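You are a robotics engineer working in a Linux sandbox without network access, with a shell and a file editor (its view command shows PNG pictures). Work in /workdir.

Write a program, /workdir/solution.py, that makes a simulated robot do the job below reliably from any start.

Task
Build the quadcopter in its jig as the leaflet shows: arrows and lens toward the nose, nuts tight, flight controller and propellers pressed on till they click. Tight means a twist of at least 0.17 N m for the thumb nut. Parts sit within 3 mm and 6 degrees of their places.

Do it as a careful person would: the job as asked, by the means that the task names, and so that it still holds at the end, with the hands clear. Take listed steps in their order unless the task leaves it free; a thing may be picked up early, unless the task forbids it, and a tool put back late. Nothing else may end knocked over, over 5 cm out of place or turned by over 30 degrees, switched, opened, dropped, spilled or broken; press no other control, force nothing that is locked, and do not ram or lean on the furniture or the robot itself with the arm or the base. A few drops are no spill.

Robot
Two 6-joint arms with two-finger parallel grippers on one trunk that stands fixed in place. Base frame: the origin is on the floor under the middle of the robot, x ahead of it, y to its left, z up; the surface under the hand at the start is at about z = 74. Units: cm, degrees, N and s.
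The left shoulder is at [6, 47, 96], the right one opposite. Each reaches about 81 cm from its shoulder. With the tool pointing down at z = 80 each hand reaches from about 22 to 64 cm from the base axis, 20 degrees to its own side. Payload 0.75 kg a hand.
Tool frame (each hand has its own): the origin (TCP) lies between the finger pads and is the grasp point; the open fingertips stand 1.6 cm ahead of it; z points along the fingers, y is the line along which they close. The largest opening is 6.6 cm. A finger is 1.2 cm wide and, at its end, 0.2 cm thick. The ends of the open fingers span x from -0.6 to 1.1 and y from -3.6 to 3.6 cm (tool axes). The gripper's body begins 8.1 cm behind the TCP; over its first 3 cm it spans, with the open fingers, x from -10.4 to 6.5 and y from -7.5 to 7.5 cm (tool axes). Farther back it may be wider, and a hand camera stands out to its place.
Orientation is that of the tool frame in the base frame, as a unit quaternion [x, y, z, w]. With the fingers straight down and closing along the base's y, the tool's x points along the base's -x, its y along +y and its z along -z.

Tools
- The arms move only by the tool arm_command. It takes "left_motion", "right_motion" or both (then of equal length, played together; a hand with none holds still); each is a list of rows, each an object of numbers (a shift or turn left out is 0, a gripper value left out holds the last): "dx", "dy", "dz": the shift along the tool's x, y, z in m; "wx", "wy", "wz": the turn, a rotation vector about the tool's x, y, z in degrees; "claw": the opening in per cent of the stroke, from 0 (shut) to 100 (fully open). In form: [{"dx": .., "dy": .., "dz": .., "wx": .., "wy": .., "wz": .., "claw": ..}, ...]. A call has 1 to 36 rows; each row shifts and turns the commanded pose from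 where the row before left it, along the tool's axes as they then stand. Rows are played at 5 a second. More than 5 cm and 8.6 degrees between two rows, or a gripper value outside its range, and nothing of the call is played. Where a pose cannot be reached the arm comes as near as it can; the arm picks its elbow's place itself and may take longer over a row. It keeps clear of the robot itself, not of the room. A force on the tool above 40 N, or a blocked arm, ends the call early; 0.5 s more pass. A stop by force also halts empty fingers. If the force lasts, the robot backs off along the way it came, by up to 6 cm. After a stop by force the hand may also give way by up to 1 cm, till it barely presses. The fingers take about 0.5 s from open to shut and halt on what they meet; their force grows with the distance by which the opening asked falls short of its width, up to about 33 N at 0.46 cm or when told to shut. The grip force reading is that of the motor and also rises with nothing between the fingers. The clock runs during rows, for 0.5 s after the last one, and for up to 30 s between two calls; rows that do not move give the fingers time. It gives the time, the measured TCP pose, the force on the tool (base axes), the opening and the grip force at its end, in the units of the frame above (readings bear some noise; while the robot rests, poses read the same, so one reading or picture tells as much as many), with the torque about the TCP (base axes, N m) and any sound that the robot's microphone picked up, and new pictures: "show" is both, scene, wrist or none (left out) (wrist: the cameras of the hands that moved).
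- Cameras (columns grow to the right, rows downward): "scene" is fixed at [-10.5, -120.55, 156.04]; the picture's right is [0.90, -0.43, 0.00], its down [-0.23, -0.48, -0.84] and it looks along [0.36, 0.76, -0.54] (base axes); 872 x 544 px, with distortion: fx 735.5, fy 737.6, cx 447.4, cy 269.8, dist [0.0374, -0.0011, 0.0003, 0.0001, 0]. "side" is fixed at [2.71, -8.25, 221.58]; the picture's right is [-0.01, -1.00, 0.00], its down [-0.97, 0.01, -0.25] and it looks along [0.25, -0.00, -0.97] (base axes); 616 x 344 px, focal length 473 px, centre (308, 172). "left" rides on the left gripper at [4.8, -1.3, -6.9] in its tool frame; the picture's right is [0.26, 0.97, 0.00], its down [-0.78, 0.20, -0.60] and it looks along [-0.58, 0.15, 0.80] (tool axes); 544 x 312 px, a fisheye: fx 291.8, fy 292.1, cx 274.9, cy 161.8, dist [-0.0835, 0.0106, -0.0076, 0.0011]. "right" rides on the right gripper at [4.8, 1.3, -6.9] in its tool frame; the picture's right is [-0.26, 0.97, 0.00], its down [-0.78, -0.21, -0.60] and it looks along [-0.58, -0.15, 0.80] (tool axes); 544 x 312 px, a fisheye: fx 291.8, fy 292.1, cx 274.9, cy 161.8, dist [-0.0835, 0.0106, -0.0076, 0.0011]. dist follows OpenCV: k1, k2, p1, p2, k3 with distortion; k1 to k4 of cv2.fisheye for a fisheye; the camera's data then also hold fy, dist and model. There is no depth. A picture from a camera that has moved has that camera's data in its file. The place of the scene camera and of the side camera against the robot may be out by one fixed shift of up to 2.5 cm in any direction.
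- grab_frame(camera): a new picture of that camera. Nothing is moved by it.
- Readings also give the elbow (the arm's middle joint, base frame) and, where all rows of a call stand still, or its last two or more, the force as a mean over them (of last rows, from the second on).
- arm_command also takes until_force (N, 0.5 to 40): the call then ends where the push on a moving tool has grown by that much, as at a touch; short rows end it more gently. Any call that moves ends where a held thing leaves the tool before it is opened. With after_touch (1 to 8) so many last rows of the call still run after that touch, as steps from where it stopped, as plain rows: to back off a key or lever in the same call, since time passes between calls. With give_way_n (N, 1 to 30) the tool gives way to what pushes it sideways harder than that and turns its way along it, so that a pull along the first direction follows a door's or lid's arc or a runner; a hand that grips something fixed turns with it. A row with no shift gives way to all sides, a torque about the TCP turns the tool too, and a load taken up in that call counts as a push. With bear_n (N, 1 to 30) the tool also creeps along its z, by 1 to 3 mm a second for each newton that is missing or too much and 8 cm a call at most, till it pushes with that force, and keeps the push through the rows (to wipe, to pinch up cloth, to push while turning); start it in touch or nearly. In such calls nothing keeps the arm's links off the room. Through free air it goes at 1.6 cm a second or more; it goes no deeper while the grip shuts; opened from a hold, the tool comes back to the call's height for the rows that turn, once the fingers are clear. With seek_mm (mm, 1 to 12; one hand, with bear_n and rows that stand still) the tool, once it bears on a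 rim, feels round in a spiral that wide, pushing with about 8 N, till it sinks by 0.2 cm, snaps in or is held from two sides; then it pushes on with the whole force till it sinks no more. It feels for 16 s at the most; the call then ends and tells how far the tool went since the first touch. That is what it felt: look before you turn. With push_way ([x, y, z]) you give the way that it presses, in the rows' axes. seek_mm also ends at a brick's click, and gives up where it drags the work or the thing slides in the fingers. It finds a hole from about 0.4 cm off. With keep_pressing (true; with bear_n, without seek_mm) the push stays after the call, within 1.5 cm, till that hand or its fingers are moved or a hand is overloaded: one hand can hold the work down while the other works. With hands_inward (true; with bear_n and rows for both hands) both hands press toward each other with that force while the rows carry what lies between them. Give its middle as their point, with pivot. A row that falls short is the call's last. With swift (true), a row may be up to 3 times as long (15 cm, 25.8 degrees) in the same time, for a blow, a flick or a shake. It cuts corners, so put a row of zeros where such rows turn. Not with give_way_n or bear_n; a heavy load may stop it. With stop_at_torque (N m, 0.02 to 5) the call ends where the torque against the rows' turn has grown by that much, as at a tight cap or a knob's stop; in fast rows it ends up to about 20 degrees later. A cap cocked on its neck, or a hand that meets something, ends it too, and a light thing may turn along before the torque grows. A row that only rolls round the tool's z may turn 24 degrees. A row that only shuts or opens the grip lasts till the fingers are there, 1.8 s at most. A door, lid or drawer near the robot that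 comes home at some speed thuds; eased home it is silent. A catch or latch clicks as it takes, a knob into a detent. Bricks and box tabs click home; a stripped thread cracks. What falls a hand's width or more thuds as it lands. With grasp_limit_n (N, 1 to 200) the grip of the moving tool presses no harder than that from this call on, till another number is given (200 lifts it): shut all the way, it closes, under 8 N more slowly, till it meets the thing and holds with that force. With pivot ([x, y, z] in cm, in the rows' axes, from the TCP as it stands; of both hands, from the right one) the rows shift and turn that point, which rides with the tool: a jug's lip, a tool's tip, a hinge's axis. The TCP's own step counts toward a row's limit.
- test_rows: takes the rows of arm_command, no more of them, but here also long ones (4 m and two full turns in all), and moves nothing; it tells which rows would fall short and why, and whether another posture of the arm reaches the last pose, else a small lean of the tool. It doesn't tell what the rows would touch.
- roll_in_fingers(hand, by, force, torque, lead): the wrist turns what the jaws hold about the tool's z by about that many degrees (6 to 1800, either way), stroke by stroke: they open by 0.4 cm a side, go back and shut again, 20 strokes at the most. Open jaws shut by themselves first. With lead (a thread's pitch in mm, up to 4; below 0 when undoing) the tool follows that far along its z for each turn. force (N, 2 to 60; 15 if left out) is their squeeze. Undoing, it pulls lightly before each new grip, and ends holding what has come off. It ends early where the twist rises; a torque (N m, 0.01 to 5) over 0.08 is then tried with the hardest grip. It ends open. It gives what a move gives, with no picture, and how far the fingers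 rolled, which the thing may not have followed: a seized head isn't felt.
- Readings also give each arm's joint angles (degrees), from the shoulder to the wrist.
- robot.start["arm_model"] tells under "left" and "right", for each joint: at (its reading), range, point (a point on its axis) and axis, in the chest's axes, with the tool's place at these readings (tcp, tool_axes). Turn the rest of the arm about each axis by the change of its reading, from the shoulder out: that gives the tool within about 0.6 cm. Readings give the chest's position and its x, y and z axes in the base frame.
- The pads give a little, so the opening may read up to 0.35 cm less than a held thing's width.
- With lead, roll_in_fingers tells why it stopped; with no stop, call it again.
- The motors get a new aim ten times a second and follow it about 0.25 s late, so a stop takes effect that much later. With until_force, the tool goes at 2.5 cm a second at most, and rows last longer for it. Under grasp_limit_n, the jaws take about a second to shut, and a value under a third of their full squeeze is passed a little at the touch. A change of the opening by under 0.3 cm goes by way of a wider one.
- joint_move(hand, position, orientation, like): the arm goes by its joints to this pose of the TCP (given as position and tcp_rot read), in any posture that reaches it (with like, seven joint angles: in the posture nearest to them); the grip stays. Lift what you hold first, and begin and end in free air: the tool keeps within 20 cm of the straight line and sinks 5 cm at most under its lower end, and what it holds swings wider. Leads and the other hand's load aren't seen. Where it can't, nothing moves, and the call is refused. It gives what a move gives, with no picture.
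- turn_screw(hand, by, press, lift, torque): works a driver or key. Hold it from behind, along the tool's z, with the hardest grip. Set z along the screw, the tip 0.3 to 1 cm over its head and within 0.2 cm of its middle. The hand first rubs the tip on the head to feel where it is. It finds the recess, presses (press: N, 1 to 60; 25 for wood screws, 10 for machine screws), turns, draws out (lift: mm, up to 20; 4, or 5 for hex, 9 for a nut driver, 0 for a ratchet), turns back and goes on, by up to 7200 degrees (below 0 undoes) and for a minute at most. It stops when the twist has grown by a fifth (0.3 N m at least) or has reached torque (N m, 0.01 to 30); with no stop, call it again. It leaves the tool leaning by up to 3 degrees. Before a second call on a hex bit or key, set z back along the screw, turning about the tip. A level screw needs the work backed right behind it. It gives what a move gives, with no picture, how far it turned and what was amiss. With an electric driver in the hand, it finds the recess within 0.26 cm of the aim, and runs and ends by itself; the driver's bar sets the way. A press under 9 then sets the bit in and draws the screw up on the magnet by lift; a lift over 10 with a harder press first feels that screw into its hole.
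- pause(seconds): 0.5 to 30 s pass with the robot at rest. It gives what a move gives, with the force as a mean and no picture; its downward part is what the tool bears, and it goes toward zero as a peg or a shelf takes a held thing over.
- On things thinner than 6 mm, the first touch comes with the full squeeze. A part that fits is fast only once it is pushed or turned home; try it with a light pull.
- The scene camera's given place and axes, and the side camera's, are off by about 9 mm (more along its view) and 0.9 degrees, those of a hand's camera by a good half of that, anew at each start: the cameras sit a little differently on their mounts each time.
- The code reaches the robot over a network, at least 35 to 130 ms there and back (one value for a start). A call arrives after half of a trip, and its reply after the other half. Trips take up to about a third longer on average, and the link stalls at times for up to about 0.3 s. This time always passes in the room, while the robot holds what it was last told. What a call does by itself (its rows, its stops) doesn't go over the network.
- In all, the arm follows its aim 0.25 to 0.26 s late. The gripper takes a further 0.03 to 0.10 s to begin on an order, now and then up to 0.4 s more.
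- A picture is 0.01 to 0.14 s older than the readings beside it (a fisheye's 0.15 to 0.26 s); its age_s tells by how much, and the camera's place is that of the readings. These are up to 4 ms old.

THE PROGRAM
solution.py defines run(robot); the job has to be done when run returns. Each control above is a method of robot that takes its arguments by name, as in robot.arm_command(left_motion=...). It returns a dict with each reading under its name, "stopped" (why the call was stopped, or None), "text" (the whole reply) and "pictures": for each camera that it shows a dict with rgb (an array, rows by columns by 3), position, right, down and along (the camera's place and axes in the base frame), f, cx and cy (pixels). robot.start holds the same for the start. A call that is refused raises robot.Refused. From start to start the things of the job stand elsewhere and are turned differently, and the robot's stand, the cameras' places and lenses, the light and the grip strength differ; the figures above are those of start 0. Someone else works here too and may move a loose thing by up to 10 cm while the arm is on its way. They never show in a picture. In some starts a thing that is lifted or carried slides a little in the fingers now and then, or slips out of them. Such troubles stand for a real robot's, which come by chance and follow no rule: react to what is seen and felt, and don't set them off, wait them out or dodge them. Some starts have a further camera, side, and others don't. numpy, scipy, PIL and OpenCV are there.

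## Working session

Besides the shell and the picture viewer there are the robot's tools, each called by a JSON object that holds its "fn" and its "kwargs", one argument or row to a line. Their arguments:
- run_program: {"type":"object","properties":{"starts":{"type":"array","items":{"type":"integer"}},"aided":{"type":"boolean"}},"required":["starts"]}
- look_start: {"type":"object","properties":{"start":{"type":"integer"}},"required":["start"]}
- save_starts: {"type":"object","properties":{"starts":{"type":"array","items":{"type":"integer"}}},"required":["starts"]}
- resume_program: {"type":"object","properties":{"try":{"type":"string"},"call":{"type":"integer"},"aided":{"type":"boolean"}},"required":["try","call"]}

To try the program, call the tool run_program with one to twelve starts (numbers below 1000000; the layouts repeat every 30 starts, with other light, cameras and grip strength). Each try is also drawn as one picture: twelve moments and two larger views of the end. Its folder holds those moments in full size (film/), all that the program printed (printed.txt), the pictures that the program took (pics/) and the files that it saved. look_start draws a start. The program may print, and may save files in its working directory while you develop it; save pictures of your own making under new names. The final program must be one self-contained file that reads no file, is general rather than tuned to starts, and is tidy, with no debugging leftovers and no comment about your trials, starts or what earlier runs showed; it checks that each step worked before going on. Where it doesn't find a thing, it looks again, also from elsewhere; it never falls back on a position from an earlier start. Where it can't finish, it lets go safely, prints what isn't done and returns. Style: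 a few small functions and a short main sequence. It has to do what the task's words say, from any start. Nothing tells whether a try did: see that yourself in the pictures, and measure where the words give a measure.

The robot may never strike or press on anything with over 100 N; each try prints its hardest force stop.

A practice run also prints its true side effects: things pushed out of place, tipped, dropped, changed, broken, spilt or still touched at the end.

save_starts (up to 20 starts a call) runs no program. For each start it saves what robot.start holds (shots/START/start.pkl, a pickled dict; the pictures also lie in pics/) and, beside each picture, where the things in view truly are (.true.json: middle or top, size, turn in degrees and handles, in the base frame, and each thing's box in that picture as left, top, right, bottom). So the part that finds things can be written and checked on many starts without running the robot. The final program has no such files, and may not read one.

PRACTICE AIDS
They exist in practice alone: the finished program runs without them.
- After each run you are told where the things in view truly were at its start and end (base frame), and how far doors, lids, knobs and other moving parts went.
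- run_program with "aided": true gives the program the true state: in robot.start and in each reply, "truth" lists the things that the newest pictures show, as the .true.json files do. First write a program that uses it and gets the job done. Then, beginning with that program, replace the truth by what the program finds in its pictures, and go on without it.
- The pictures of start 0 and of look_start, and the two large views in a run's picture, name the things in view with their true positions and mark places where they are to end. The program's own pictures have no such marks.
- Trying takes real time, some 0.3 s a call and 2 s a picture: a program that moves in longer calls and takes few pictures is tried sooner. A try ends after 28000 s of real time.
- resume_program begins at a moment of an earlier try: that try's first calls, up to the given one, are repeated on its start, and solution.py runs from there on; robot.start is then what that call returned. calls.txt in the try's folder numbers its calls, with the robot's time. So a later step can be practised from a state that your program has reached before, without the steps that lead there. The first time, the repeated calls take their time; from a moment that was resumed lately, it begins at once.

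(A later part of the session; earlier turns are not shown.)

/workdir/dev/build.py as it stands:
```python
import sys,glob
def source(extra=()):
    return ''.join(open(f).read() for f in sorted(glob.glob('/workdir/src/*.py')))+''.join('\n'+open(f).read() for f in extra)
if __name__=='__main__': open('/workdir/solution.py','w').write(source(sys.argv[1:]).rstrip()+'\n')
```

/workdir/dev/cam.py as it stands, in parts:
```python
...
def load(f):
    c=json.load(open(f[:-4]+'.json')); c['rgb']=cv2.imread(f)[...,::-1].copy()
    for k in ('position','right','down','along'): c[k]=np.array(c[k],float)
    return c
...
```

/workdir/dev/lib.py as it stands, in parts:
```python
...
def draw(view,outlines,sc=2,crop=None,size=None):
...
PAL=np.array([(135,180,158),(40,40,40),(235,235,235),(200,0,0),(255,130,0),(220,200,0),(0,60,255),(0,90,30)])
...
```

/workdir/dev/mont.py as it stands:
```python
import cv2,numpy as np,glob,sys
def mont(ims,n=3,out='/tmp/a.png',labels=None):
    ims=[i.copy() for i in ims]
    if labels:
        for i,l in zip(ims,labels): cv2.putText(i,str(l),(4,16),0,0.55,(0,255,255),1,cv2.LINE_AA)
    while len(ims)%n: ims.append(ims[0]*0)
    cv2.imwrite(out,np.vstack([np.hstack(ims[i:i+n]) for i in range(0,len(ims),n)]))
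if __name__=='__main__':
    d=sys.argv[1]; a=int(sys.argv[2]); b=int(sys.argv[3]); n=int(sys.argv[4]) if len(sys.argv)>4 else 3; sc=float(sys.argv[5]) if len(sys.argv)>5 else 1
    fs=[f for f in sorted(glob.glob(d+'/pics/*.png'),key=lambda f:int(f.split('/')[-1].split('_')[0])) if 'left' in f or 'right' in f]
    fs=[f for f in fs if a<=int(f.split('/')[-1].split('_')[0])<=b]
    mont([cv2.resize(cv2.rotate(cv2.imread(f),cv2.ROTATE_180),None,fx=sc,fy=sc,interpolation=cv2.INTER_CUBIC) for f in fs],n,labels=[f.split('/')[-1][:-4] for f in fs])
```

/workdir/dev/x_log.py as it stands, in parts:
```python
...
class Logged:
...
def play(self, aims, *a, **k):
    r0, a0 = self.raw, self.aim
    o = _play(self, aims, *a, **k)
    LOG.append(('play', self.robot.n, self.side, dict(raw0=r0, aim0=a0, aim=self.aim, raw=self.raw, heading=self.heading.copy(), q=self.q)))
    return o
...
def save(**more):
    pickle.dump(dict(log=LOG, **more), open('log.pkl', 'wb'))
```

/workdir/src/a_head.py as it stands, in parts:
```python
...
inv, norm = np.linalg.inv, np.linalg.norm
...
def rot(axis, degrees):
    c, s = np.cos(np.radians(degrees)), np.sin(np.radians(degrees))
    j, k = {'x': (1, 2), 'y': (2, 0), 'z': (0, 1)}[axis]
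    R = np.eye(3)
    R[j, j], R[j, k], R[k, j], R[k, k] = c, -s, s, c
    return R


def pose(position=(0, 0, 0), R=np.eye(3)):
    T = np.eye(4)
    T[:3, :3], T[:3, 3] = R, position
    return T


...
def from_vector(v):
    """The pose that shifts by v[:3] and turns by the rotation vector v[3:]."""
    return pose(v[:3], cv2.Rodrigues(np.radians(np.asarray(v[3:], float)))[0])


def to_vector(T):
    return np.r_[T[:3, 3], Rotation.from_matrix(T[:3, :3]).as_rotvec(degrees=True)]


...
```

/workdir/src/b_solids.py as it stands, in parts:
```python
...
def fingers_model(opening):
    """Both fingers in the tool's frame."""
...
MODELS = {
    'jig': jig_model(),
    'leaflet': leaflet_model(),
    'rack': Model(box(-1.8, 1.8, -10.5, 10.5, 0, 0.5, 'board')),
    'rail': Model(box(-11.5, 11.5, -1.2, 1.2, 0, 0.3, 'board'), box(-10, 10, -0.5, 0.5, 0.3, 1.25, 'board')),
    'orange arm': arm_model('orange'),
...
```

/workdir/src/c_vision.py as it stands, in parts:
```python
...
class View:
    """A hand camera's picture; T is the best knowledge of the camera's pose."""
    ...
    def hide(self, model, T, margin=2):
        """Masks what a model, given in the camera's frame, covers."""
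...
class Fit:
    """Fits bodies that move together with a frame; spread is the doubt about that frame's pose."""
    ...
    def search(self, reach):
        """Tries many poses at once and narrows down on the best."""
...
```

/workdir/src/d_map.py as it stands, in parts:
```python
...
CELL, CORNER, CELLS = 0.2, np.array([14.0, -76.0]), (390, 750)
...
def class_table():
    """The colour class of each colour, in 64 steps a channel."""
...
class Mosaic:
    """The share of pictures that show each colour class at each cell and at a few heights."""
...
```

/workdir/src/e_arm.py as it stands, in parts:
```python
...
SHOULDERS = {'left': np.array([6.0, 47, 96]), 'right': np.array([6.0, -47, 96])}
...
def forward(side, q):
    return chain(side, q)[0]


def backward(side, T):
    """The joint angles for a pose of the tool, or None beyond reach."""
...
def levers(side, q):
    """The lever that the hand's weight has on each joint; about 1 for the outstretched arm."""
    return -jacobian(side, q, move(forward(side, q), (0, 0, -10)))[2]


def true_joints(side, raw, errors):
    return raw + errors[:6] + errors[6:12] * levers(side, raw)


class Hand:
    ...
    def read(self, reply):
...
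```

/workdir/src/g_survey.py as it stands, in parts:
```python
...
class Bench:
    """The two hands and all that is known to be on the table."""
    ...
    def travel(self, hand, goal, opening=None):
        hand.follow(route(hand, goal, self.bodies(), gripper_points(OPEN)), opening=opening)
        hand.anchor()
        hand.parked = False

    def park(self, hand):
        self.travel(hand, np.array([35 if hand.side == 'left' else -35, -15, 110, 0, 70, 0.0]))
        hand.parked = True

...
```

View /tmp/b.png

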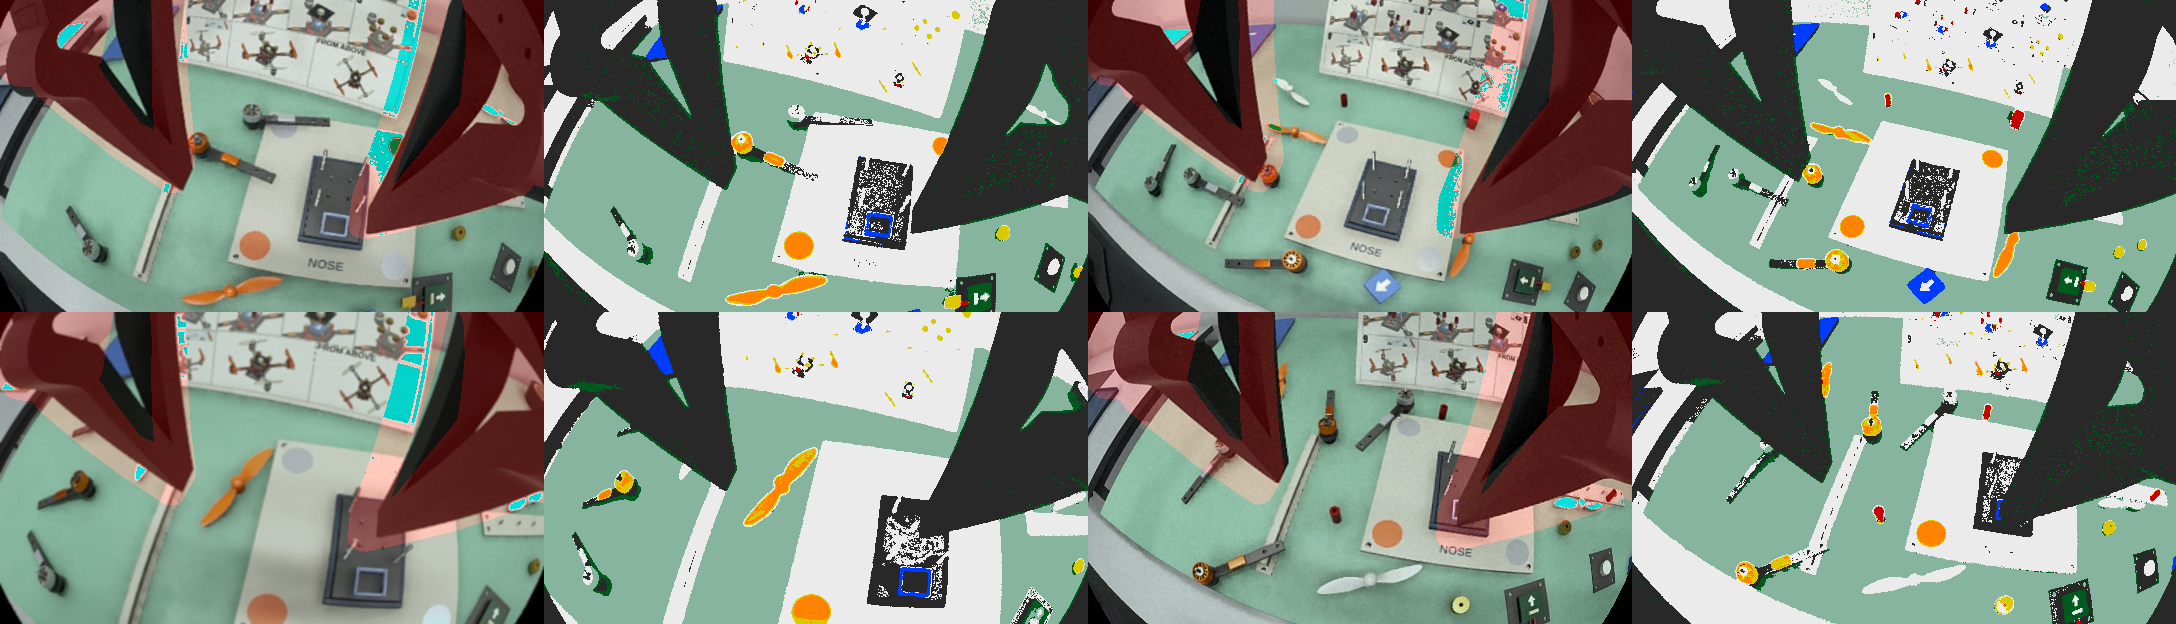

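View /tmp/a.png

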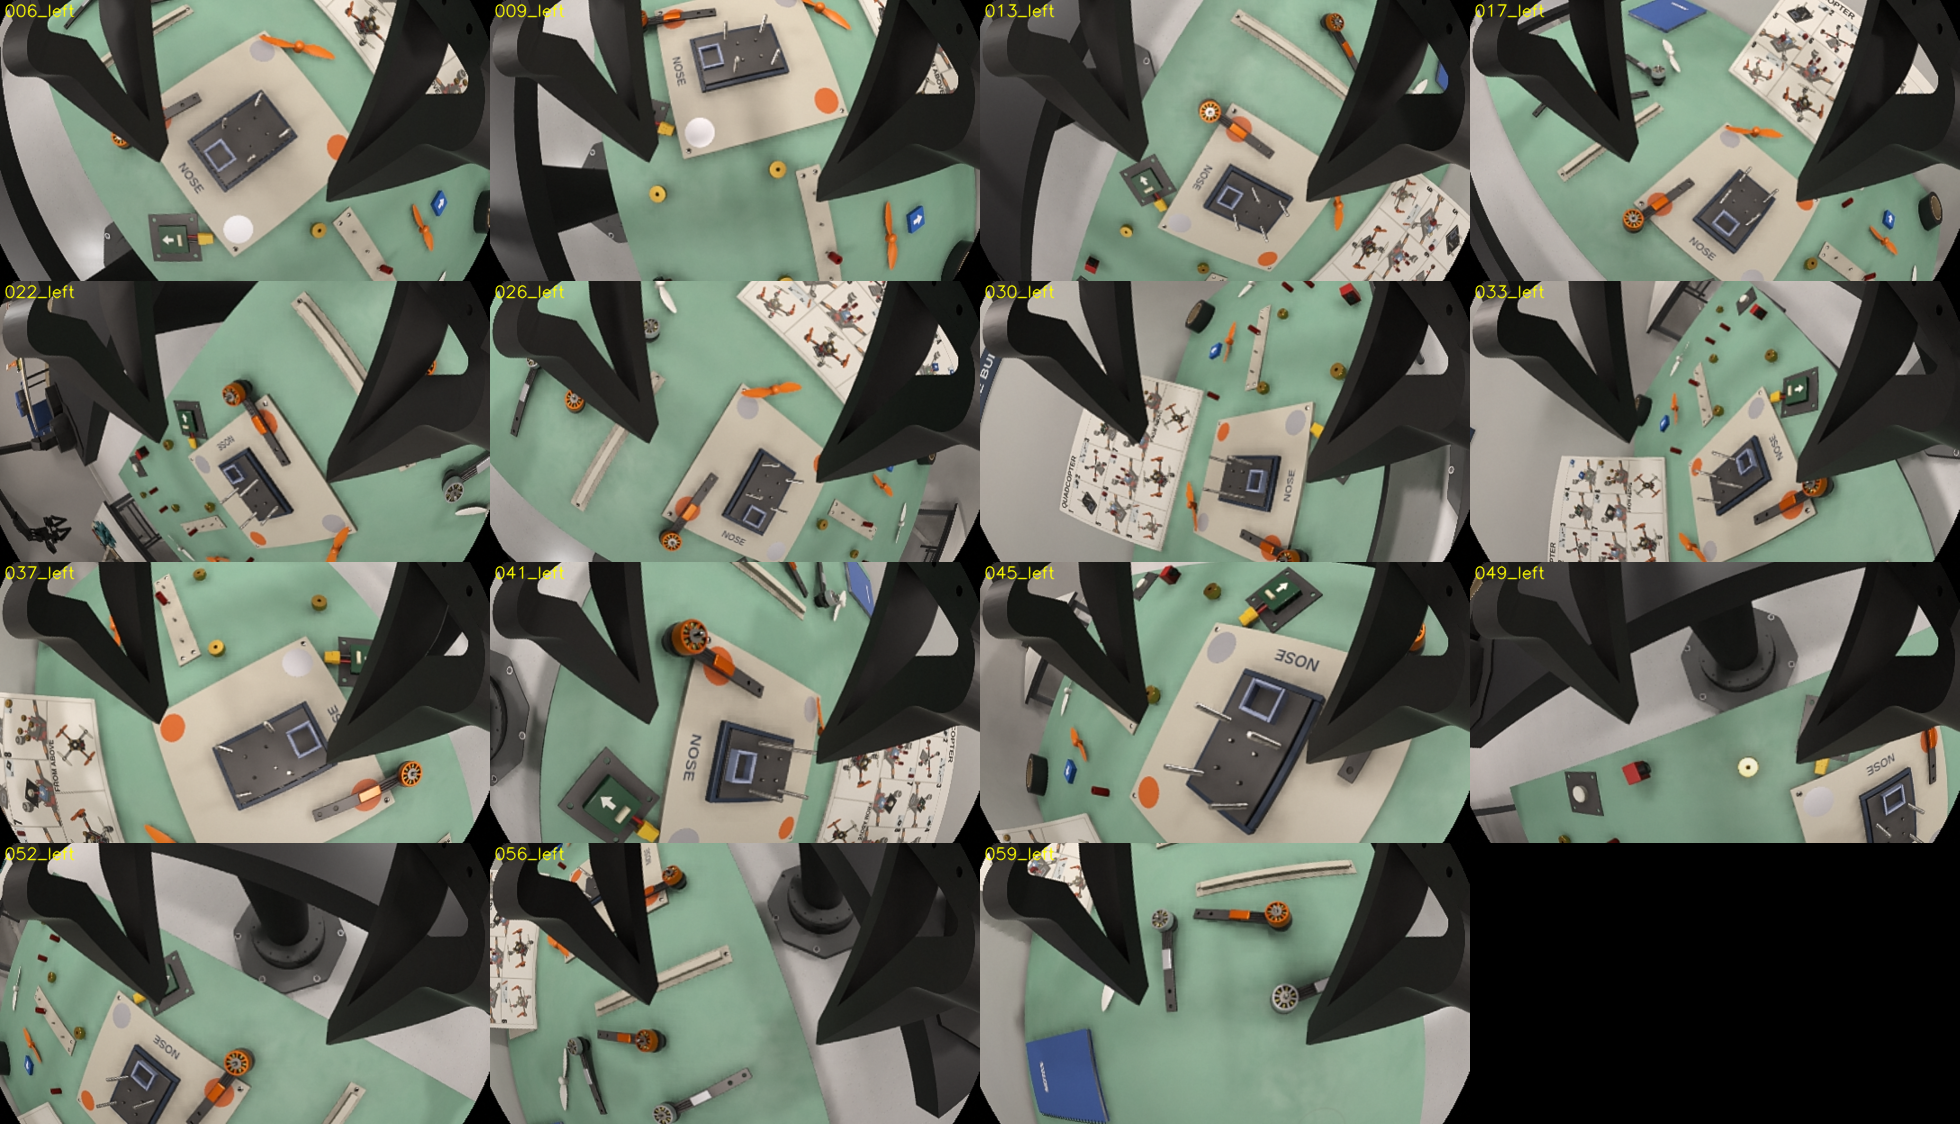

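```bash
cd /workdir; cat > dev/runlib.py <<'E'
from lib import *
import os,re
class Run:
    def __init__(s,d):
        s.d=d if d.startswith('/') else '/workdir/runs/'+d
        s.data=pickle.load(open(s.d+'/log.pkl','rb')); s.log=s.data['log']
        fs=[f for f in glob.glob(s.d+'/pics/*.png') if re.search(r'/\d+_(left|right).png',f) and not os.path.basename(f).startswith('000_')]
        fs.sort(key=lambda f:int(os.path.basename(f).split('_')[0])); s.meta=[e for e in s.log if e[0]=='view']
        s.files=fs[len(fs)-len(s.meta):] if len(s.meta) else []; s.gain={}
    def view(s,i,final=False):
        _,n,side,m=s.meta[i]; pic=dict(m['pic'],rgb=cv2.imread(s.files[i])[...,::-1].copy())
        v=View(pic,m.get('gain',s.gain.get(side,1.0))); s.gain[side]=v.gain; v.T,v.raw,v.side,v.n,v.opening,cam=m['T'],m['raw'],side,n,m['opening'],m['camera']
        if final:
            k=int(side=='right'); e=s.data['errors'][k]; cam=s.data['mounts'][k]@from_vector(e[12:]); v.T=forward(side,true_joints(side,v.raw,e))@cam
        v.cam=cam; v.tool=v.T@inv(cam); v.hide(fingers_model(round(v.opening,1)),inv(cam),3); return v
    def at(s,n): return int(np.argmin([abs(e[1]-n) for e in s.meta]))
    def calls(s): return [e for e in s.log if e[0]=='call']
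def image(v,sc=1): return draw(v,[],sc)
E
cat > /tmp/t.py <<'E'
import sys; sys.path.insert(0,'/workdir/dev')
from runlib import *
r=Run('007_start2'); ims=[];ims2=[]
for i in (-3,-2,-1):
    v=r.view(i); print(v.gain); res=Mosaic([v]).search(MODELS['jig'],np.eye(4),range(-12,13,4),np.ones(CELLS),2,step=3); print([(round(a,2),to_vector(T).round(1)) for a,T in res])
    T=res[0][1] if res else r.data['jig']
    for reach, spread in ((36, 2.5), (14, 1.0), (6, 0.5)):
        fit = Fit(v, [(MODELS['jig'], T)], T, spread * np.array([1, 1, 1, 2, 2, 2]), reach=reach); T=fit.T; print(fit.score,fit.count,to_vector(T))
    ims.append(draw(v,[fit.last],1)); ims2.append(PAL[class_table()[tuple(np.moveaxis(np.clip(v.rgb,0,255).astype(int)//4,-1,0))]].astype(np.uint8)[::-1,::-1,::-1])
mont(ims+ims2,3)
E
python3 /tmp/t.py
```

```text
[1.047 1.053 1.046]
[]
0.7833838470777804 336 [50.742 12.707 74.578 -0.544 -2.525  3.161]
0.7837608781120194 335 [50.741 12.706 74.579 -0.576 -2.548  3.177]
0.7728581633228017 337 [50.742 12.704 74.582 -0.563 -2.516  3.183]
[1.134 1.132 1.129]
[]
0.747810720541152 653 [51.762 12.879 74.914 -0.743 -2.991  2.772]
0.7451707469073826 651 [51.762 12.88  74.913 -0.777 -3.009  2.775]
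0.7471794435401162 651 [51.763 12.88  74.914 -0.764 -2.988  2.775]
[1.174 1.176 1.17 ]
[]
0.8632270487222884 55 [49.98  12.463 74.779 -0.669 -1.111  1.592]
0.8625226474946467 55 [49.96  12.437 74.78  -0.704 -1.169  1.704]
0.8641937830420507 55 [49.955 12.431 74.78  -0.714 -1.179  1.727]
```

View /tmp/a.png

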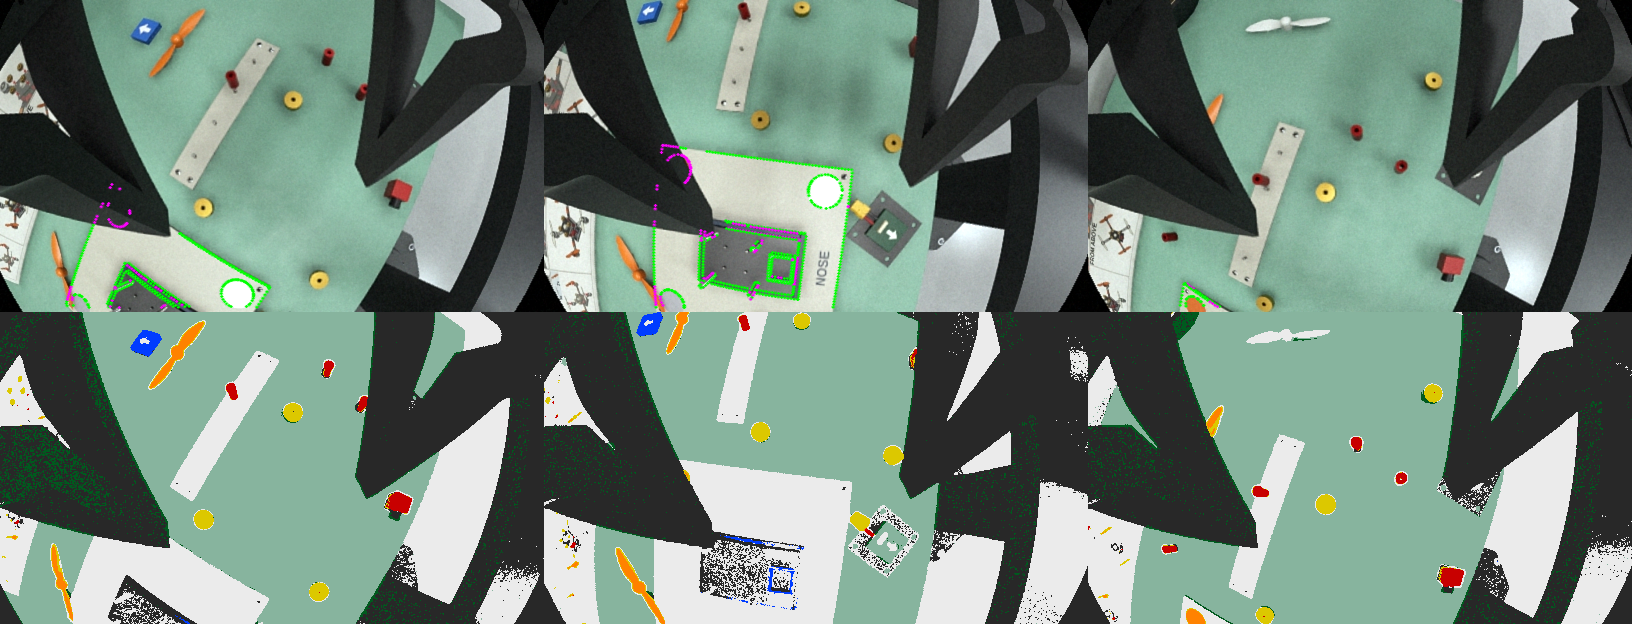

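```bash
cd /workdir; cat > /tmp/t.py <<'E'
import sys; sys.path.insert(0,'/workdir/dev')
from runlib import *
for d in ('007_start0','007_start13','007_start2'):
    r=Run(d); J=r.data['jig']
    for k,side in enumerate(('left','right')):
        e=r.data['errors'][k]; cam=r.data['mounts'][k]@from_vector(e[12:]); R=[]
        for raw,seen,w in r.data['sightings'][k]:
            R.append(to_vector(inv(J)@forward(side,true_joints(side,raw,e))@cam@seen))
        if R: print(d,side,'rms',np.sqrt(np.mean(np.square(R),0)),'max',np.abs(R).max(0))
for d in ('007_start0','007_start13'):
    r=Run(d); on=False; rows=[]
    for e in r.log:
        if e[0]=='mark':
            on=e[2]=='friction'; rows=[]; rr=e[3]
        if e[0]=='play' and on:
            m=e[3]; rows.append((m['aim']-m['raw'],m['raw']-m['raw0'],levers(e[2],m['q'])))
            if len(rows)==12:
                on=False; L=np.array([a for a,_,_ in rows]); D=np.array([b for _,b,_ in rows])
                lo=(L[[1,2,3,9,10,11]]); hi=L[[5,6,7]]
                print(e[2],rr,'lev',rows[0][2][1:5].round(2),'mid',((lo.mean(0)+hi.mean(0))/2).round(2),'band',((hi.mean(0)-lo.mean(0))/2).round(2),'sd',lo.std(0).round(2))
                if rr==50 and e[2]=='right': print(np.c_[L,D].round(2))
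E
python3 /tmp/t.py
```

```text
007_start0 left rms [0.056 0.057 0.058 0.292 0.143 0.042] max [0.128 0.147 0.121 0.509 0.239 0.082]
007_start0 right rms [0.062 0.044 0.074 0.274 0.261 0.103] max [0.159 0.079 0.176 0.493 0.62  0.174]
007_start13 left rms [0.039 0.039 0.044 0.218 0.189 0.057] max [0.08  0.09  0.093 0.342 0.345 0.121]
007_start13 right rms [0.06  0.042 0.056 0.208 0.218 0.067] max [0.134 0.091 0.111 0.311 0.332 0.174]
007_start2 left rms [0.069 0.062 0.063 0.318 0.179 0.099] max [0.149 0.137 0.104 0.471 0.309 0.185]
left 28 lev [0.5  0.42 0.   0.01] mid [ 0.15 -0.61 -0.35 -0.08 -0.24  0.33] band [0.3  0.42 0.47 0.08 0.03 0.26] sd [0.09 0.1  0.11 0.16 0.14 0.18]
left 40 lev [0.71 0.46 0.   0.01] mid [ 0.11 -1.12 -0.33 -0.03 -0.1  -0.01] band [0.3  0.6  0.42 0.   0.16 0.24] sd [0.03 0.22 0.22 0.08 0.21 0.16]
left 50 lev [0.88 0.5  0.   0.01] mid [-0.05 -1.35 -0.17 -0.01 -0.37 -0.02] band [ 0.2   0.78  0.53  0.13 -0.02  0.24] sd [0.07 0.12 0.32 0.11 0.23 0.1 ]
left 57 lev [1.   0.53 0.   0.01] mid [ 0.02 -1.8   0.26 -0.   -0.43  0.12] band [0.34 0.67 0.28 0.08 0.   0.4 ] sd [0.05 0.19 0.28 0.11 0.28 0.17]
left 66 lev [1.06 0.61 0.   0.1 ] mid [-0.02 -1.75  0.18  0.04 -0.65 -0.07] band [ 0.25  0.79  0.5   0.12 -0.14  0.2 ] sd [0.03 0.22 0.24 0.11 0.25 0.12]
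right 28 lev [0.5  0.42 0.   0.01] mid [ 0.01 -0.73 -0.36 -0.01 -0.22 -0.12] band [0.21 0.41 0.43 0.2  0.18 0.07] sd [0.17 0.15 0.09 0.07 0.1  0.19]
right 40 lev [0.71 0.46 0.   0.  ] mid [ 0.04 -1.09 -0.27  0.07 -0.21  0.1 ] band [ 0.28  0.54  0.63  0.18 -0.06  0.18] sd [0.03 0.07 0.16 0.1  0.14 0.11]
right 50 lev [0.88 0.5  0.   0.  ] mid [-0.01 -1.27 -0.34  0.04 -0.24  0.01] band [0.29 0.76 0.13 0.08 0.14 0.11] sd [0.09 0.14 0.4  0.06 0.28 0.05]
[[-0.11 -1.84 -1.43 -0.27  0.05  0.08 -0.69 -0.59 -0.5  -0.58 -0.95 -0.98]
 [-0.19 -1.91 -1.14 -0.04 -0.11 -0.08 -0.21 -0.23 -0.59 -0.53 -0.14 -0.14]
 [-0.19 -1.93 -0.91 -0.01 -0.17 -0.1  -0.1  -0.08 -0.33 -0.13 -0.04 -0.07]
 [-0.26 -2.04 -0.22 -0.05 -0.76 -0.15 -0.04  0.01 -0.79 -0.06  0.49 -0.05]
 [ 0.37 -0.4   0.21  0.14 -0.2   0.14  0.43  0.81  0.43  0.71  1.09  0.76]
 [ 0.39 -0.27 -0.28  0.02  0.06  0.28  0.28  0.17  0.79  0.42  0.04  0.17]
 [ 0.22 -0.68 -0.21  0.12 -0.34  0.04  0.27  0.51  0.03  0.    0.5   0.34]
 [ 0.24 -0.6  -0.12  0.24 -0.02  0.05  0.09  0.02  0.   -0.02 -0.22  0.1 ]
 [-0.27 -2.38 -0.32 -0.17 -0.9  -0.02 -0.53 -0.06 -1.61 -0.68 -0.   -0.88]
 [-0.41 -2.34 -0.28  0.06 -0.78 -0.15 -0.16 -0.34 -0.34 -0.53 -0.42 -0.17]
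 [-0.35 -1.96 -0.08 -0.06 -0.2  -0.02 -0.16 -0.47 -0.3   0.02 -0.68 -0.23]
 [-0.38 -2.03 -0.18 -0.15 -0.29 -0.08 -0.07 -0.03 -0.   -0.   -0.   -0.03]]
right 57 lev [1.   0.53 0.   0.01] mid [-0.01 -1.58 -0.19  0.07 -0.26 -0.02] band [ 0.33  0.7   0.28  0.11 -0.07  0.33] sd [0.04 0.35 0.66 0.05 0.4  0.09]
right 66 lev [1.06 0.61 0.   0.1 ] mid [ 0.09 -1.35 -0.92 -0.08 -0.25  0.07] band [0.33 0.88 0.02 0.04 0.22 0.13] sd [0.03 0.15 0.28 0.08 0.24 0.1 ]
left 28 lev [0.5  0.42 0.   0.01] mid [-0.   -0.69 -0.37  0.01 -0.17 -0.  ] band [0.25 0.62 0.31 0.07 0.19 0.25] sd [0.07 0.09 0.08 0.12 0.1  0.07]
left 40 lev [0.71 0.46 0.   0.01] mid [-0.03 -1.03 -0.38  0.03 -0.11 -0.1 ] band [0.16 0.7  0.4  0.17 0.14 0.08] sd [0.09 0.06 0.16 0.08 0.21 0.2 ]
left 50 lev [0.88 0.5  0.   0.01] mid [-0.01 -1.35 -0.31 -0.02 -0.23 -0.07] band [0.21 0.81 0.32 0.05 0.11 0.33] sd [0.12 0.14 0.19 0.14 0.12 0.09]
left 57 lev [1.   0.53 0.   0.01] mid [ 0.03 -1.4  -0.7  -0.01  0.01  0.07] band [0.25 0.91 0.05 0.1  0.14 0.32] sd [0.1  0.18 0.23 0.06 0.29 0.11]
left 66 lev [1.06 0.61 0.   0.1 ] mid [-0.04 -1.55 -0.5   0.05 -0.23 -0.1 ] band [ 0.27  0.89  0.32 -0.01  0.18  0.32] sd [0.07 0.1  0.2  0.22 0.24 0.16]
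right 28 lev [0.5  0.42 0.   0.01] mid [ 0.01 -0.8  -0.27 -0.02 -0.22  0.03] band [0.26 0.31 0.44 0.06 0.13 0.23] sd [0.05 0.13 0.12 0.04 0.1  0.09]
right 40 lev [0.71 0.46 0.   0.01] mid [-0.02 -1.05 -0.53  0.02  0.04 -0.05] band [0.16 0.63 0.25 0.13 0.17 0.02] sd [0.08 0.07 0.15 0.16 0.16 0.1 ]
right 50 lev [0.88 0.5  0.   0.01] mid [ 0.01 -1.28 -0.37  0.02 -0.33  0.06] band [0.28 0.85 0.03 0.03 0.22 0.4 ] sd [0.04 0.06 0.19 0.07 0.22 0.09]
[[-0.15 -2.25 -0.45 -0.21 -0.71 -0.07 -0.65 -0.18 -1.49 -0.64 -0.2  -0.83]
 [-0.26 -2.19 -0.59 -0.13 -0.7  -0.39 -0.19 -0.36 -0.16 -0.38 -0.3   0.02]
 [-0.19 -2.2  -0.52  0.01 -0.6  -0.39 -0.17 -0.09 -0.17 -0.24 -0.2  -0.1 ]
 [-0.28 -2.1  -0.56  0.05 -0.41 -0.23 -0.01 -0.2  -0.06 -0.15 -0.29 -0.26]
 [ 0.18 -0.23 -0.23  0.29 -0.12  0.13  0.62  0.64  0.87  0.56  1.01  0.77]
 [ 0.36 -0.25 -0.32 -0.08  0.09  0.47  0.13  0.32  0.39  0.67  0.09 -0.04]
 [ 0.24 -0.56 -0.35  0.07 -0.44  0.46  0.22  0.41  0.13 -0.05  0.63  0.11]
 [ 0.27 -0.49 -0.36  0.18  0.    0.47  0.07  0.03  0.11 -0.01 -0.34  0.09]
 [-0.18 -1.95 -1.06 -0.22 -0.16 -0.19 -0.62 -0.48 -0.86 -0.63 -0.74 -0.71]
 [-0.31 -2.08 -0.46  0.04 -0.52 -0.43 -0.17 -0.17 -0.91 -0.56  0.06 -0.06]
 [-0.24 -2.17 -0.07 -0.07 -0.9  -0.39 -0.17 -0.01 -0.48  0.    0.28 -0.15]
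 [-0.32 -2.04 -0.2   0.03 -0.2  -0.19 -0.02 -0.23  0.03 -0.2  -0.79 -0.3 ]]
right 57 lev [1.   0.53 0.   0.  ] mid [-0.01 -1.37 -0.8   0.06  0.18  0.15] band [ 0.17  0.98 -0.39  0.13  0.47  0.27] sd [0.06 0.22 0.45 0.12 0.28 0.23]
right 66 lev [1.06 0.61 0.   0.11] mid [ 0.03 -1.42 -0.74  0.02 -0.1  -0.02] band [ 0.18  0.87  0.37  0.28 -0.02 -0.03] sd [0.07 0.08 0.54 0.16 0.37 0.33]
```

```bash
cd /workdir; cat > dev/x_fric.py <<'E'

def run(robot):
    robot = Logged(robot); bench = Bench(robot); hand = bench.hands[1]; way = -1; out = {}
    bench.park(bench.hands[0])
    T = pose(SHOULDERS[hand.side] + rot('z', 45) @ (50, 0, -9), rot('z', 45) @ rot('y', 180)); q0 = hand.reach(T)
    bench.travel(hand, q0); a0 = hand.aim.copy()
    def rec(k): out.setdefault(k, []).append(np.r_[robot.t, hand.aim - a0, hand.raw - a0])
    for j in (2, 4, 1, 0, 3):
        for s in (1, -1):
            hand.play([hand.aim + np.eye(6)[j] * s * (1.2 if j in (1, 2) else 0.3)]); rec(j)
            for k in range(16):
                hand.play([hand.aim + np.eye(6)[j] * s * 0.07]); rec(j)
    for s in (1, -1, 1, -1):
        hand.play([hand.aim + s * np.array([1, 2, 2, 1, 1, 1.])]); rec('pause')
        for k in range(4):
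            hand.read(robot.pause(seconds=0.5)); rec('pause')
        for k in range(4):
            hand.play([]); rec('pause')
    for s in (1, -1, 1, -1, 1, -1):
        hand.play(list(hand.aim + np.linspace(0, 1, 16)[1:, None] * s * np.array([1, 2.5, 2.5, 1.5, 1.5, 1.5]))); rec('slow')
        for k in range(3):
            hand.play(list(hand.aim + np.linspace(0, 1, 5)[1:, None] * s * 0.3)); rec('slow')
    save(out=out)
E
python3 dev/build.py dev/x_log.py dev/x_fric.py
cat > /tmp/t.py <<'E'
import sys; sys.path.insert(0,'/workdir/dev')
from runlib import *
for d in ('007_start0','007_start13'):
    r=Run(d); J=r.data['jig']
    for k,side in enumerate(('left','right')):
        e=r.data['errors'][k]; cam=r.data['mounts'][k]@from_vector(e[12:]); R=[]
        for raw,seen,w in r.data['sightings'][k]:
            q=true_joints(side,raw,e); T=J@inv(seen)@inv(cam)
            pl=[x[3] for x in r.log if x[0]=='play' and x[2]==side and np.allclose(x[3]['raw'],raw)][0]
            qq=backward(side,T)
            print(side,q.round(),np.round(norm(seen[:3,3])),'res',to_vector(inv(J)@forward(side,q)@cam@seen).round(2),'dq',(qq-q).round(2) if qq is not None else None,pl['heading'],(raw-pl['raw0']).round(2)[1:5])
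E
python3 /tmp/t.py
```

```text
left [ -46.   48.   32.  -21.   80. -111.] 34.0 res [-0.01  0.02  0.06  0.2   0.24  0.04] dq [-0.02 -1.09  2.29 -0.08 -1.41  0.56] [-1.  1. -1.  1. -1. -1.] [ 0.01 -0.01 -0.05 -0.01]
left [ -40.   23.  110. -104.   17. -136.] 30.0 res [ 0.02 -0.05 -0.06  0.32  0.19 -0.02] dq [ 0.11 -0.1   0.56 -2.48  0.36  2.56] [ 1. -1.  1. -1. -1. -1.] [-0.03  0.03 -0.   -0.06]
left [ -33.   12.   95.  -48.   43. -129.] 43.0 res [ 0.05 -0.   -0.06  0.32  0.15  0.04] dq [ 0.18 -0.37  0.8  -0.9  -0.3   1.07] [ 1. -1. -1.  1.  1.  1.] [-0.   -0.03 -0.01 -0.  ]
left [-77.  11. 101.  27.  46. -99.] 42.0 res [-0.08  0.01  0.03  0.31 -0.04 -0.03] dq [ 0.19 -0.21  0.49  0.06 -0.6  -0.13] [-1. -1.  1.  1.  1.  1.] [-0.01  0.02 -0.    0.  ]
left [-12.  30.  97. -74.  77. -31.] 42.0 res [-0.04 -0.01 -0.    0.02  0.15  0.08] dq [ 0.04  0.05 -0.08  0.04  0.05  0.15] [ 1.  1. -1. -1.  1.  1.] [ 0.02 -0.04 -0.02 -0.04]
left [-91.  36.  69.  53.  88.  -0.] 43.0 res [ 0.03  0.01  0.04  0.29 -0.05 -0.02] dq [-0.   -0.31  0.59 -0.04 -0.34 -0.46] [-1.  1. -1.  1.  1.  1.] [ 0.01  0.    0.   -0.01]
left [-35.  -0. 131. -80.  36.   3.] 43.0 res [ 0.13 -0.15 -0.12  0.12  0.04 -0.02] dq [ 0.15 -0.46  0.5  -0.2   0.12  0.28] [ 1. -1.  1. -1. -1.  1.] [0. 0. 0. 0.]
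left [-45.  14.  83.  -4.  47. 130.] 42.0 res [-0.01 -0.07  0.01  0.37 -0.   -0.01] dq [ 0.35 -0.46  0.98 -0.61 -0.75  0.58] [-1.  1. -1.  1.  1.  1.] [ 0.13 -0.33  0.01  0.14]
left [-60.  48.  55.  18.  50. 135.] 22.0 res [-0.03  0.04  0.04  0.13  0.24 -0.  ] dq [-0.07 -0.13  0.46  0.36 -0.5  -0.37] [-1.  1. -1.  1.  1.  1.] [ 0.01 -0.02  0.   -0.01]
left [-83.   6. 121.  81.  28. 150.] 43.0 res [-0.06  0.02  0.07  0.51 -0.07  0.08] dq [ 0.29 -0.2   0.81  2.1  -0.53 -2.24] [-1. -1.  1.  1. -1.  1.] [-0.02  0.07  0.08 -0.02]
right [37. 34. 57. 21. 84. 73.] 34.0 res [ 0.02 -0.03  0.02 -0.07  0.01 -0.09] dq [-0.01 -0.06  0.15  0.06 -0.09 -0.15] [ 1.  1. -1.  1.  1.  1.] [ 0.01 -0.02 -0.   -0.01]
right [ 59.  -8. 115. -11.  39. 141.] 42.0 res [ 0.02 -0.02 -0.03 -0.36  0.1   0.03] dq [-0.07 -0.43  0.65  0.02 -0.58  0.08] [ 1. -1.  1. -1. -1.  1.] [-0.03  0.04  0.09 -0.  ]
right [ 24.   9. 136. 121.  25. 111.] 30.0 res [-0.01  0.01 -0.05 -0.25  0.29 -0.14] dq [-0.26  0.12  0.29  0.8   0.68 -1.18] [-1.  1.  1.  1. -1. -1.] [ 0.01  0.01 -0.11  0.03]
right [-10.  19. 117.  68.  83.  20.] 42.0 res [-0.02 -0.06  0.18  0.28  0.37  0.12] dq [ 0.24 -0.38  0.63  0.17 -0.62 -0.46] [-1.  1. -1. -1.  1. -1.] [ 0.06 -0.02  0.05  0.05]
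right [ 78.  31.  96. -56.  73.  17.] 30.0 res [ 0.04 -0.01 -0.01 -0.22 -0.19 -0.1 ] dq [-0.09 -0.35  0.34  0.08 -0.33 -0.02] [ 1.  1.  1. -1. -1.  1.] [0.   0.01 0.01 0.  ]
right [ 73. -20. 147. -72.  45.  -1.] 43.0 res [ 0.05  0.08 -0.03 -0.49 -0.02 -0.11] dq [-0.39 -0.69  0.88 -0.65 -0.67  0.68] [-1. -1.  1. -1. -1. -1.] [ 0.06  0.11 -0.13 -0.03]
right [ 13. -20. 151.  76.  46.  -7.] 43.0 res [ 0.16  0.07 -0.13 -0.02  0.62  0.07] dq [ 0.22 -0.94  1.09  0.75 -0.46 -0.93] [-1.  1.  1.  1.  1. -1.] [-0.02  0.   -0.06  0.02]
right [ 54.  59.  32. -22.  98. -44.] 22.0 res [-0.08 -0.04  0.04 -0.15 -0.14  0.01] dq [-0.14  0.32 -0.62  0.17  0.19 -0.23] [ 1.  1. -1. -1.  1. -1.] [0. 0. 0. 0.]
right [  67.   10.  138. -125.   29. -105.] 31.0 res [-0.03  0.   -0.01 -0.36  0.08  0.17] dq [ 0.03  0.15  0.19 -0.74  0.45  1.09] [ 1. -1.  1. -1. -1. -1.] [-0.01  0.   -0.   -0.08]
right [  42.   20.  111.   -6.   12. -115.] 22.0 res [ 0.02  0.03  0.02 -0.18  0.01 -0.1 ] dq [-0.15 -0.05  0.26  1.03 -0.37 -1.12] [-1.  1.  1. -1. -1.  1.] [ 0.01 -0.02 -0.    0.06]
left [-35.  33.  58. -24.  84. -73.] 38.0 res [ 0.   -0.02 -0.03  0.19  0.23  0.06] dq [ 0.06 -0.57  1.1  -0.07 -0.72  0.44] [ 1. -1.  1. -1. -1. -1.] [ 0.01 -0.02  0.11  0.12]
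left [ -56.   32.   76.    1.   36. -122.] 29.0 res [-0.03 -0.    0.03  0.14  0.2  -0.02] dq [-0.04 -0.16  0.53  0.19 -0.6  -0.16] [-1. -1.  1.  1. -1. -1.] [-0.01  0.03  0.   -0.03]
left [-45.  26.  95. -55.  17. -94.] 30.0 res [0.02 0.04 0.04 0.34 0.35 0.04] dq [-0.04 -0.12  0.8  -3.22 -0.64  3.37] [ 1. -1.  1. -1. -1.  1.] [-0.02  0.01  0.    0.01]
left [-12.  34.  89. -75.  75. -35.] 41.0 res [-0.02  0.02 -0.02  0.01  0.07  0.07] dq [-0.01  0.07 -0.14  0.03  0.05  0.01] [ 1.  1. -1. -1.  1.  1.] [ 0.01  0.02 -0.08  0.  ]
left [-34.   5. 123. -79.  35.  -1.] 41.0 res [ 0.04 -0.05 -0.02  0.11  0.24  0.02] dq [ 0.03 -0.15  0.52 -0.83 -0.11  1.08] [-1. -1.  1. -1. -1.  1.] [-0.02  0.02  0.    0.01]
left [-56.   8. 103.  21.  42.   7.] 41.0 res [ 0.05 -0.09 -0.09  0.29  0.21 -0.  ] dq [-0.   -0.55  0.97  0.33 -0.72 -0.43] [-1.  1. -1.  1.  1.  1.] [ 0.02 -0.05 -0.    0.03]
left [-76.  60.  39.  54.  83.  11.] 29.0 res [ 0.05  0.04 -0.01  0.15  0.1   0.12] dq [-0.07 -0.45  0.97  0.13 -0.44 -0.53] [-1.  1. -1.  1.  1.  1.] [ 0.03 -0.05  0.01  0.03]
left [-89.  38.  81.  74.  76.  41.] 40.0 res [-0.08  0.01  0.07  0.29 -0.08  0.06] dq [ 0.15 -0.27  0.59  0.16 -0.38 -0.54] [-1. -1.  1.  1. -1.  1.] [-0.02  0.04  0.04 -0.03]
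left [-49.  47.  62.   4.  35. 118.] 21.0 res [-0.02  0.01  0.04  0.18  0.12 -0.  ] dq [ 0.02 -0.12  0.44 -0.01 -0.54 -0.02] [ 1.  1.  1.  1. -1. -1.] [ 0.01 -0.01 -0.    0.06]
left [-65.  30. 103. 101.  17. 138.] 28.0 res [-0.03 -0.01  0.02  0.25  0.09 -0.05] dq [ 0.02  0.05  0.27  1.78  0.13 -1.9 ] [-1. -1.  1.  1. -1.  1.] [-0.04  0.02 -0.    0.  ]
right [ 45.  48.  33.  24.  81. 109.] 36.0 res [ 0.01  0.04  0.07  0.05  0.2  -0.01] dq [ 0.11 -0.63  1.37 -0.15 -0.81 -0.27] [ 1.  1. -1. -1. -1.  1.] [ 0.01 -0.01  0.   -0.01]
right [ 35.  15.  73.  11.  62. 168.] 42.0 res [-0.05  0.01  0.04 -0.26  0.33 -0.01] dq [-0.08 -0.7   1.32  0.19 -1.   -0.34] [-1. -1.  1. -1. -1.  1.] [-0.03  0.04  0.   -0.03]
right [ 23.  13. 128. 118.  22. 117.] 30.0 res [ 0.02 -0.03  0.01 -0.31  0.06 -0.17] dq [-0.3   0.24  0.13  0.38  0.7  -0.63] [-1. -1.  1.  1. -1. -1.] [-0.01  0.01 -0.    0.  ]
right [ 83.  24.  91. -51.  87.  11.] 42.0 res [-0.02 -0.02  0.01 -0.11  0.24 -0.08] dq [ 0.16 -0.06  0.44 -0.2  -0.2   0.51] [ 1.  1. -1. -1.  1. -1.] [-0.   -0.01 -0.01 -0.01]
right [ 49. -15. 129. -24.  39.  -2.] 42.0 res [ 0.05  0.06 -0.05 -0.21  0.25 -0.01] dq [ 0.07 -0.47  0.75 -0.43 -0.52  0.52] [-1. -1.  1.  1. -1. -1.] [-0.01  0.01  0.02  0.01]
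right [ 15. -13. 145.  79.  41.  -7.] 42.0 res [ 0.13  0.03 -0.11 -0.24  0.13 -0.06] dq [-0.38 -0.27  0.47  0.39  0.37 -0.71] [-1.  1.  1.  1.  1. -1.] [-0.01  0.01 -0.    0.  ]
right [ -3.  25.  93.  50.  86. -15.] 42.0 res [-0.09 -0.09  0.06 -0.02  0.16  0.07] dq [ 0.1  -0.03  0.22  0.12 -0.33 -0.17] [-1.  1. -1. -1.  1. -1.] [ 0.02 -0.06 -0.    0.02]
right [  61.   15.  130. -124.   26. -109.] 29.0 res [-0.04  0.    0.03 -0.24  0.26 -0.02] dq [-0.    0.23  0.34 -1.49  0.58  1.57] [ 1.  1.  1. -1.  1.  1.] [0.01 0.01 0.   0.  ]
right [  40.   26.  101.   -6.   17. -115.] 22.0 res [-0.02 -0.01  0.02 -0.2   0.16  0.  ] dq [-0.04 -0.04  0.31  0.02 -0.52  0.01] [-1.  1.  1. -1. -1.  1.] [ 0.01  0.01  0.   -0.01]
right [  44.   28.   51.  -14.   82. -120.] 42.0 res [ 0.02 -0.03  0.06 -0.22  0.25 -0.  ] dq [ 0.07 -0.9   1.72 -0.08 -1.11  0.34] [ 1.  1. -1. -1.  1. -1.] [ 0.02  0.   -0.08  0.02]
```

{"fn": "run_program", "kwargs": {
  "starts": [0]
}}

```text
start 0: the program ran to its end; ended at 217 s after 234 calls; force stops 0; side effects: none; picture: runs/008_start0/film.png
truly, at the start (base frame, cm): orange motor arm middle [38.1, 34.8, 75.8], turned 149.0 degrees; silver motor arm middle [30.1, 16.3, 76.3], turned 80.0 degrees; orange motor arm middle [36.8, 18.7, 76.3], turned 94.0 degrees; silver motor arm middle [48.6, 27.8, 75.8], turned -101.0 degrees; power board middle [28.4, -36.1, 74.8], turned 180.0 degrees; nose camera middle [64.3, -47.7, 75.4], turned -128.0 degrees; red spacer middle [29.1, -14.6, 75.3], turned 91.0 degrees; red spacer middle [46.9, -24.5, 75.3], turned 97.0 degrees; red spacer middle [61.3, -4.8, 75.3], turned -32.0 degrees; red spacer middle [31.6, -46.4, 75.3], turned 108.0 degrees; top plate middle [47.4, -60.9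, 74.7], turned 50.0 degrees; orange propeller middle [65.9, 20.4, 74.9], turned 138.0 degrees; white propeller middle [41.0, -26.8, 74.9], turned -26.0 degrees; orange propeller middle [54.6, -46.6, 74.9], turned 142.0 degrees; white propeller middle [41.7, 4.8, 74.9], turned 90.0 degrees; flight controller middle [33.2, -23.6, 74.6], turned 28.0 degrees
truly, at the end (base frame, cm): orange motor arm middle [38.1, 34.8, 75.8], turned 149.0 degrees; silver motor arm middle [30.1, 16.3, 76.3], turned 80.0 degrees; orange motor arm middle [36.8, 18.7, 76.3], turned 94.0 degrees; silver motor arm middle [48.6, 27.8, 75.8], turned -101.0 degrees; power board middle [28.4, -36.1, 74.8], turned 180.0 degrees; nose camera middle [64.3, -47.7, 75.4], turned -128.0 degrees; red spacer middle [29.1, -14.6, 75.3], turned 91.0 degrees; red spacer middle [46.9, -24.5, 75.3], turned 97.0 degrees; red spacer middle [61.3, -4.8, 75.3], turned -32.0 degrees; red spacer middle [31.6, -46.4, 75.3], turned 108.0 degrees; top plate middle [47.4, -60.9, 74.7], turned 50.0 degrees; orange propeller middle [65.9, 20.4, 74.9], turned 138.0 degrees; white propeller middle [41.0, -26.8, 74.9], turned -26.0 degrees; orange propeller middle [54.6, -46.6, 74.9], turned 142.0 degrees; white propeller middle [41.7, 4.8, 74.9], turned 90.0 degrees; flight controller middle [33.2, -23.6, 74.6], turned 28.0 degrees
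```

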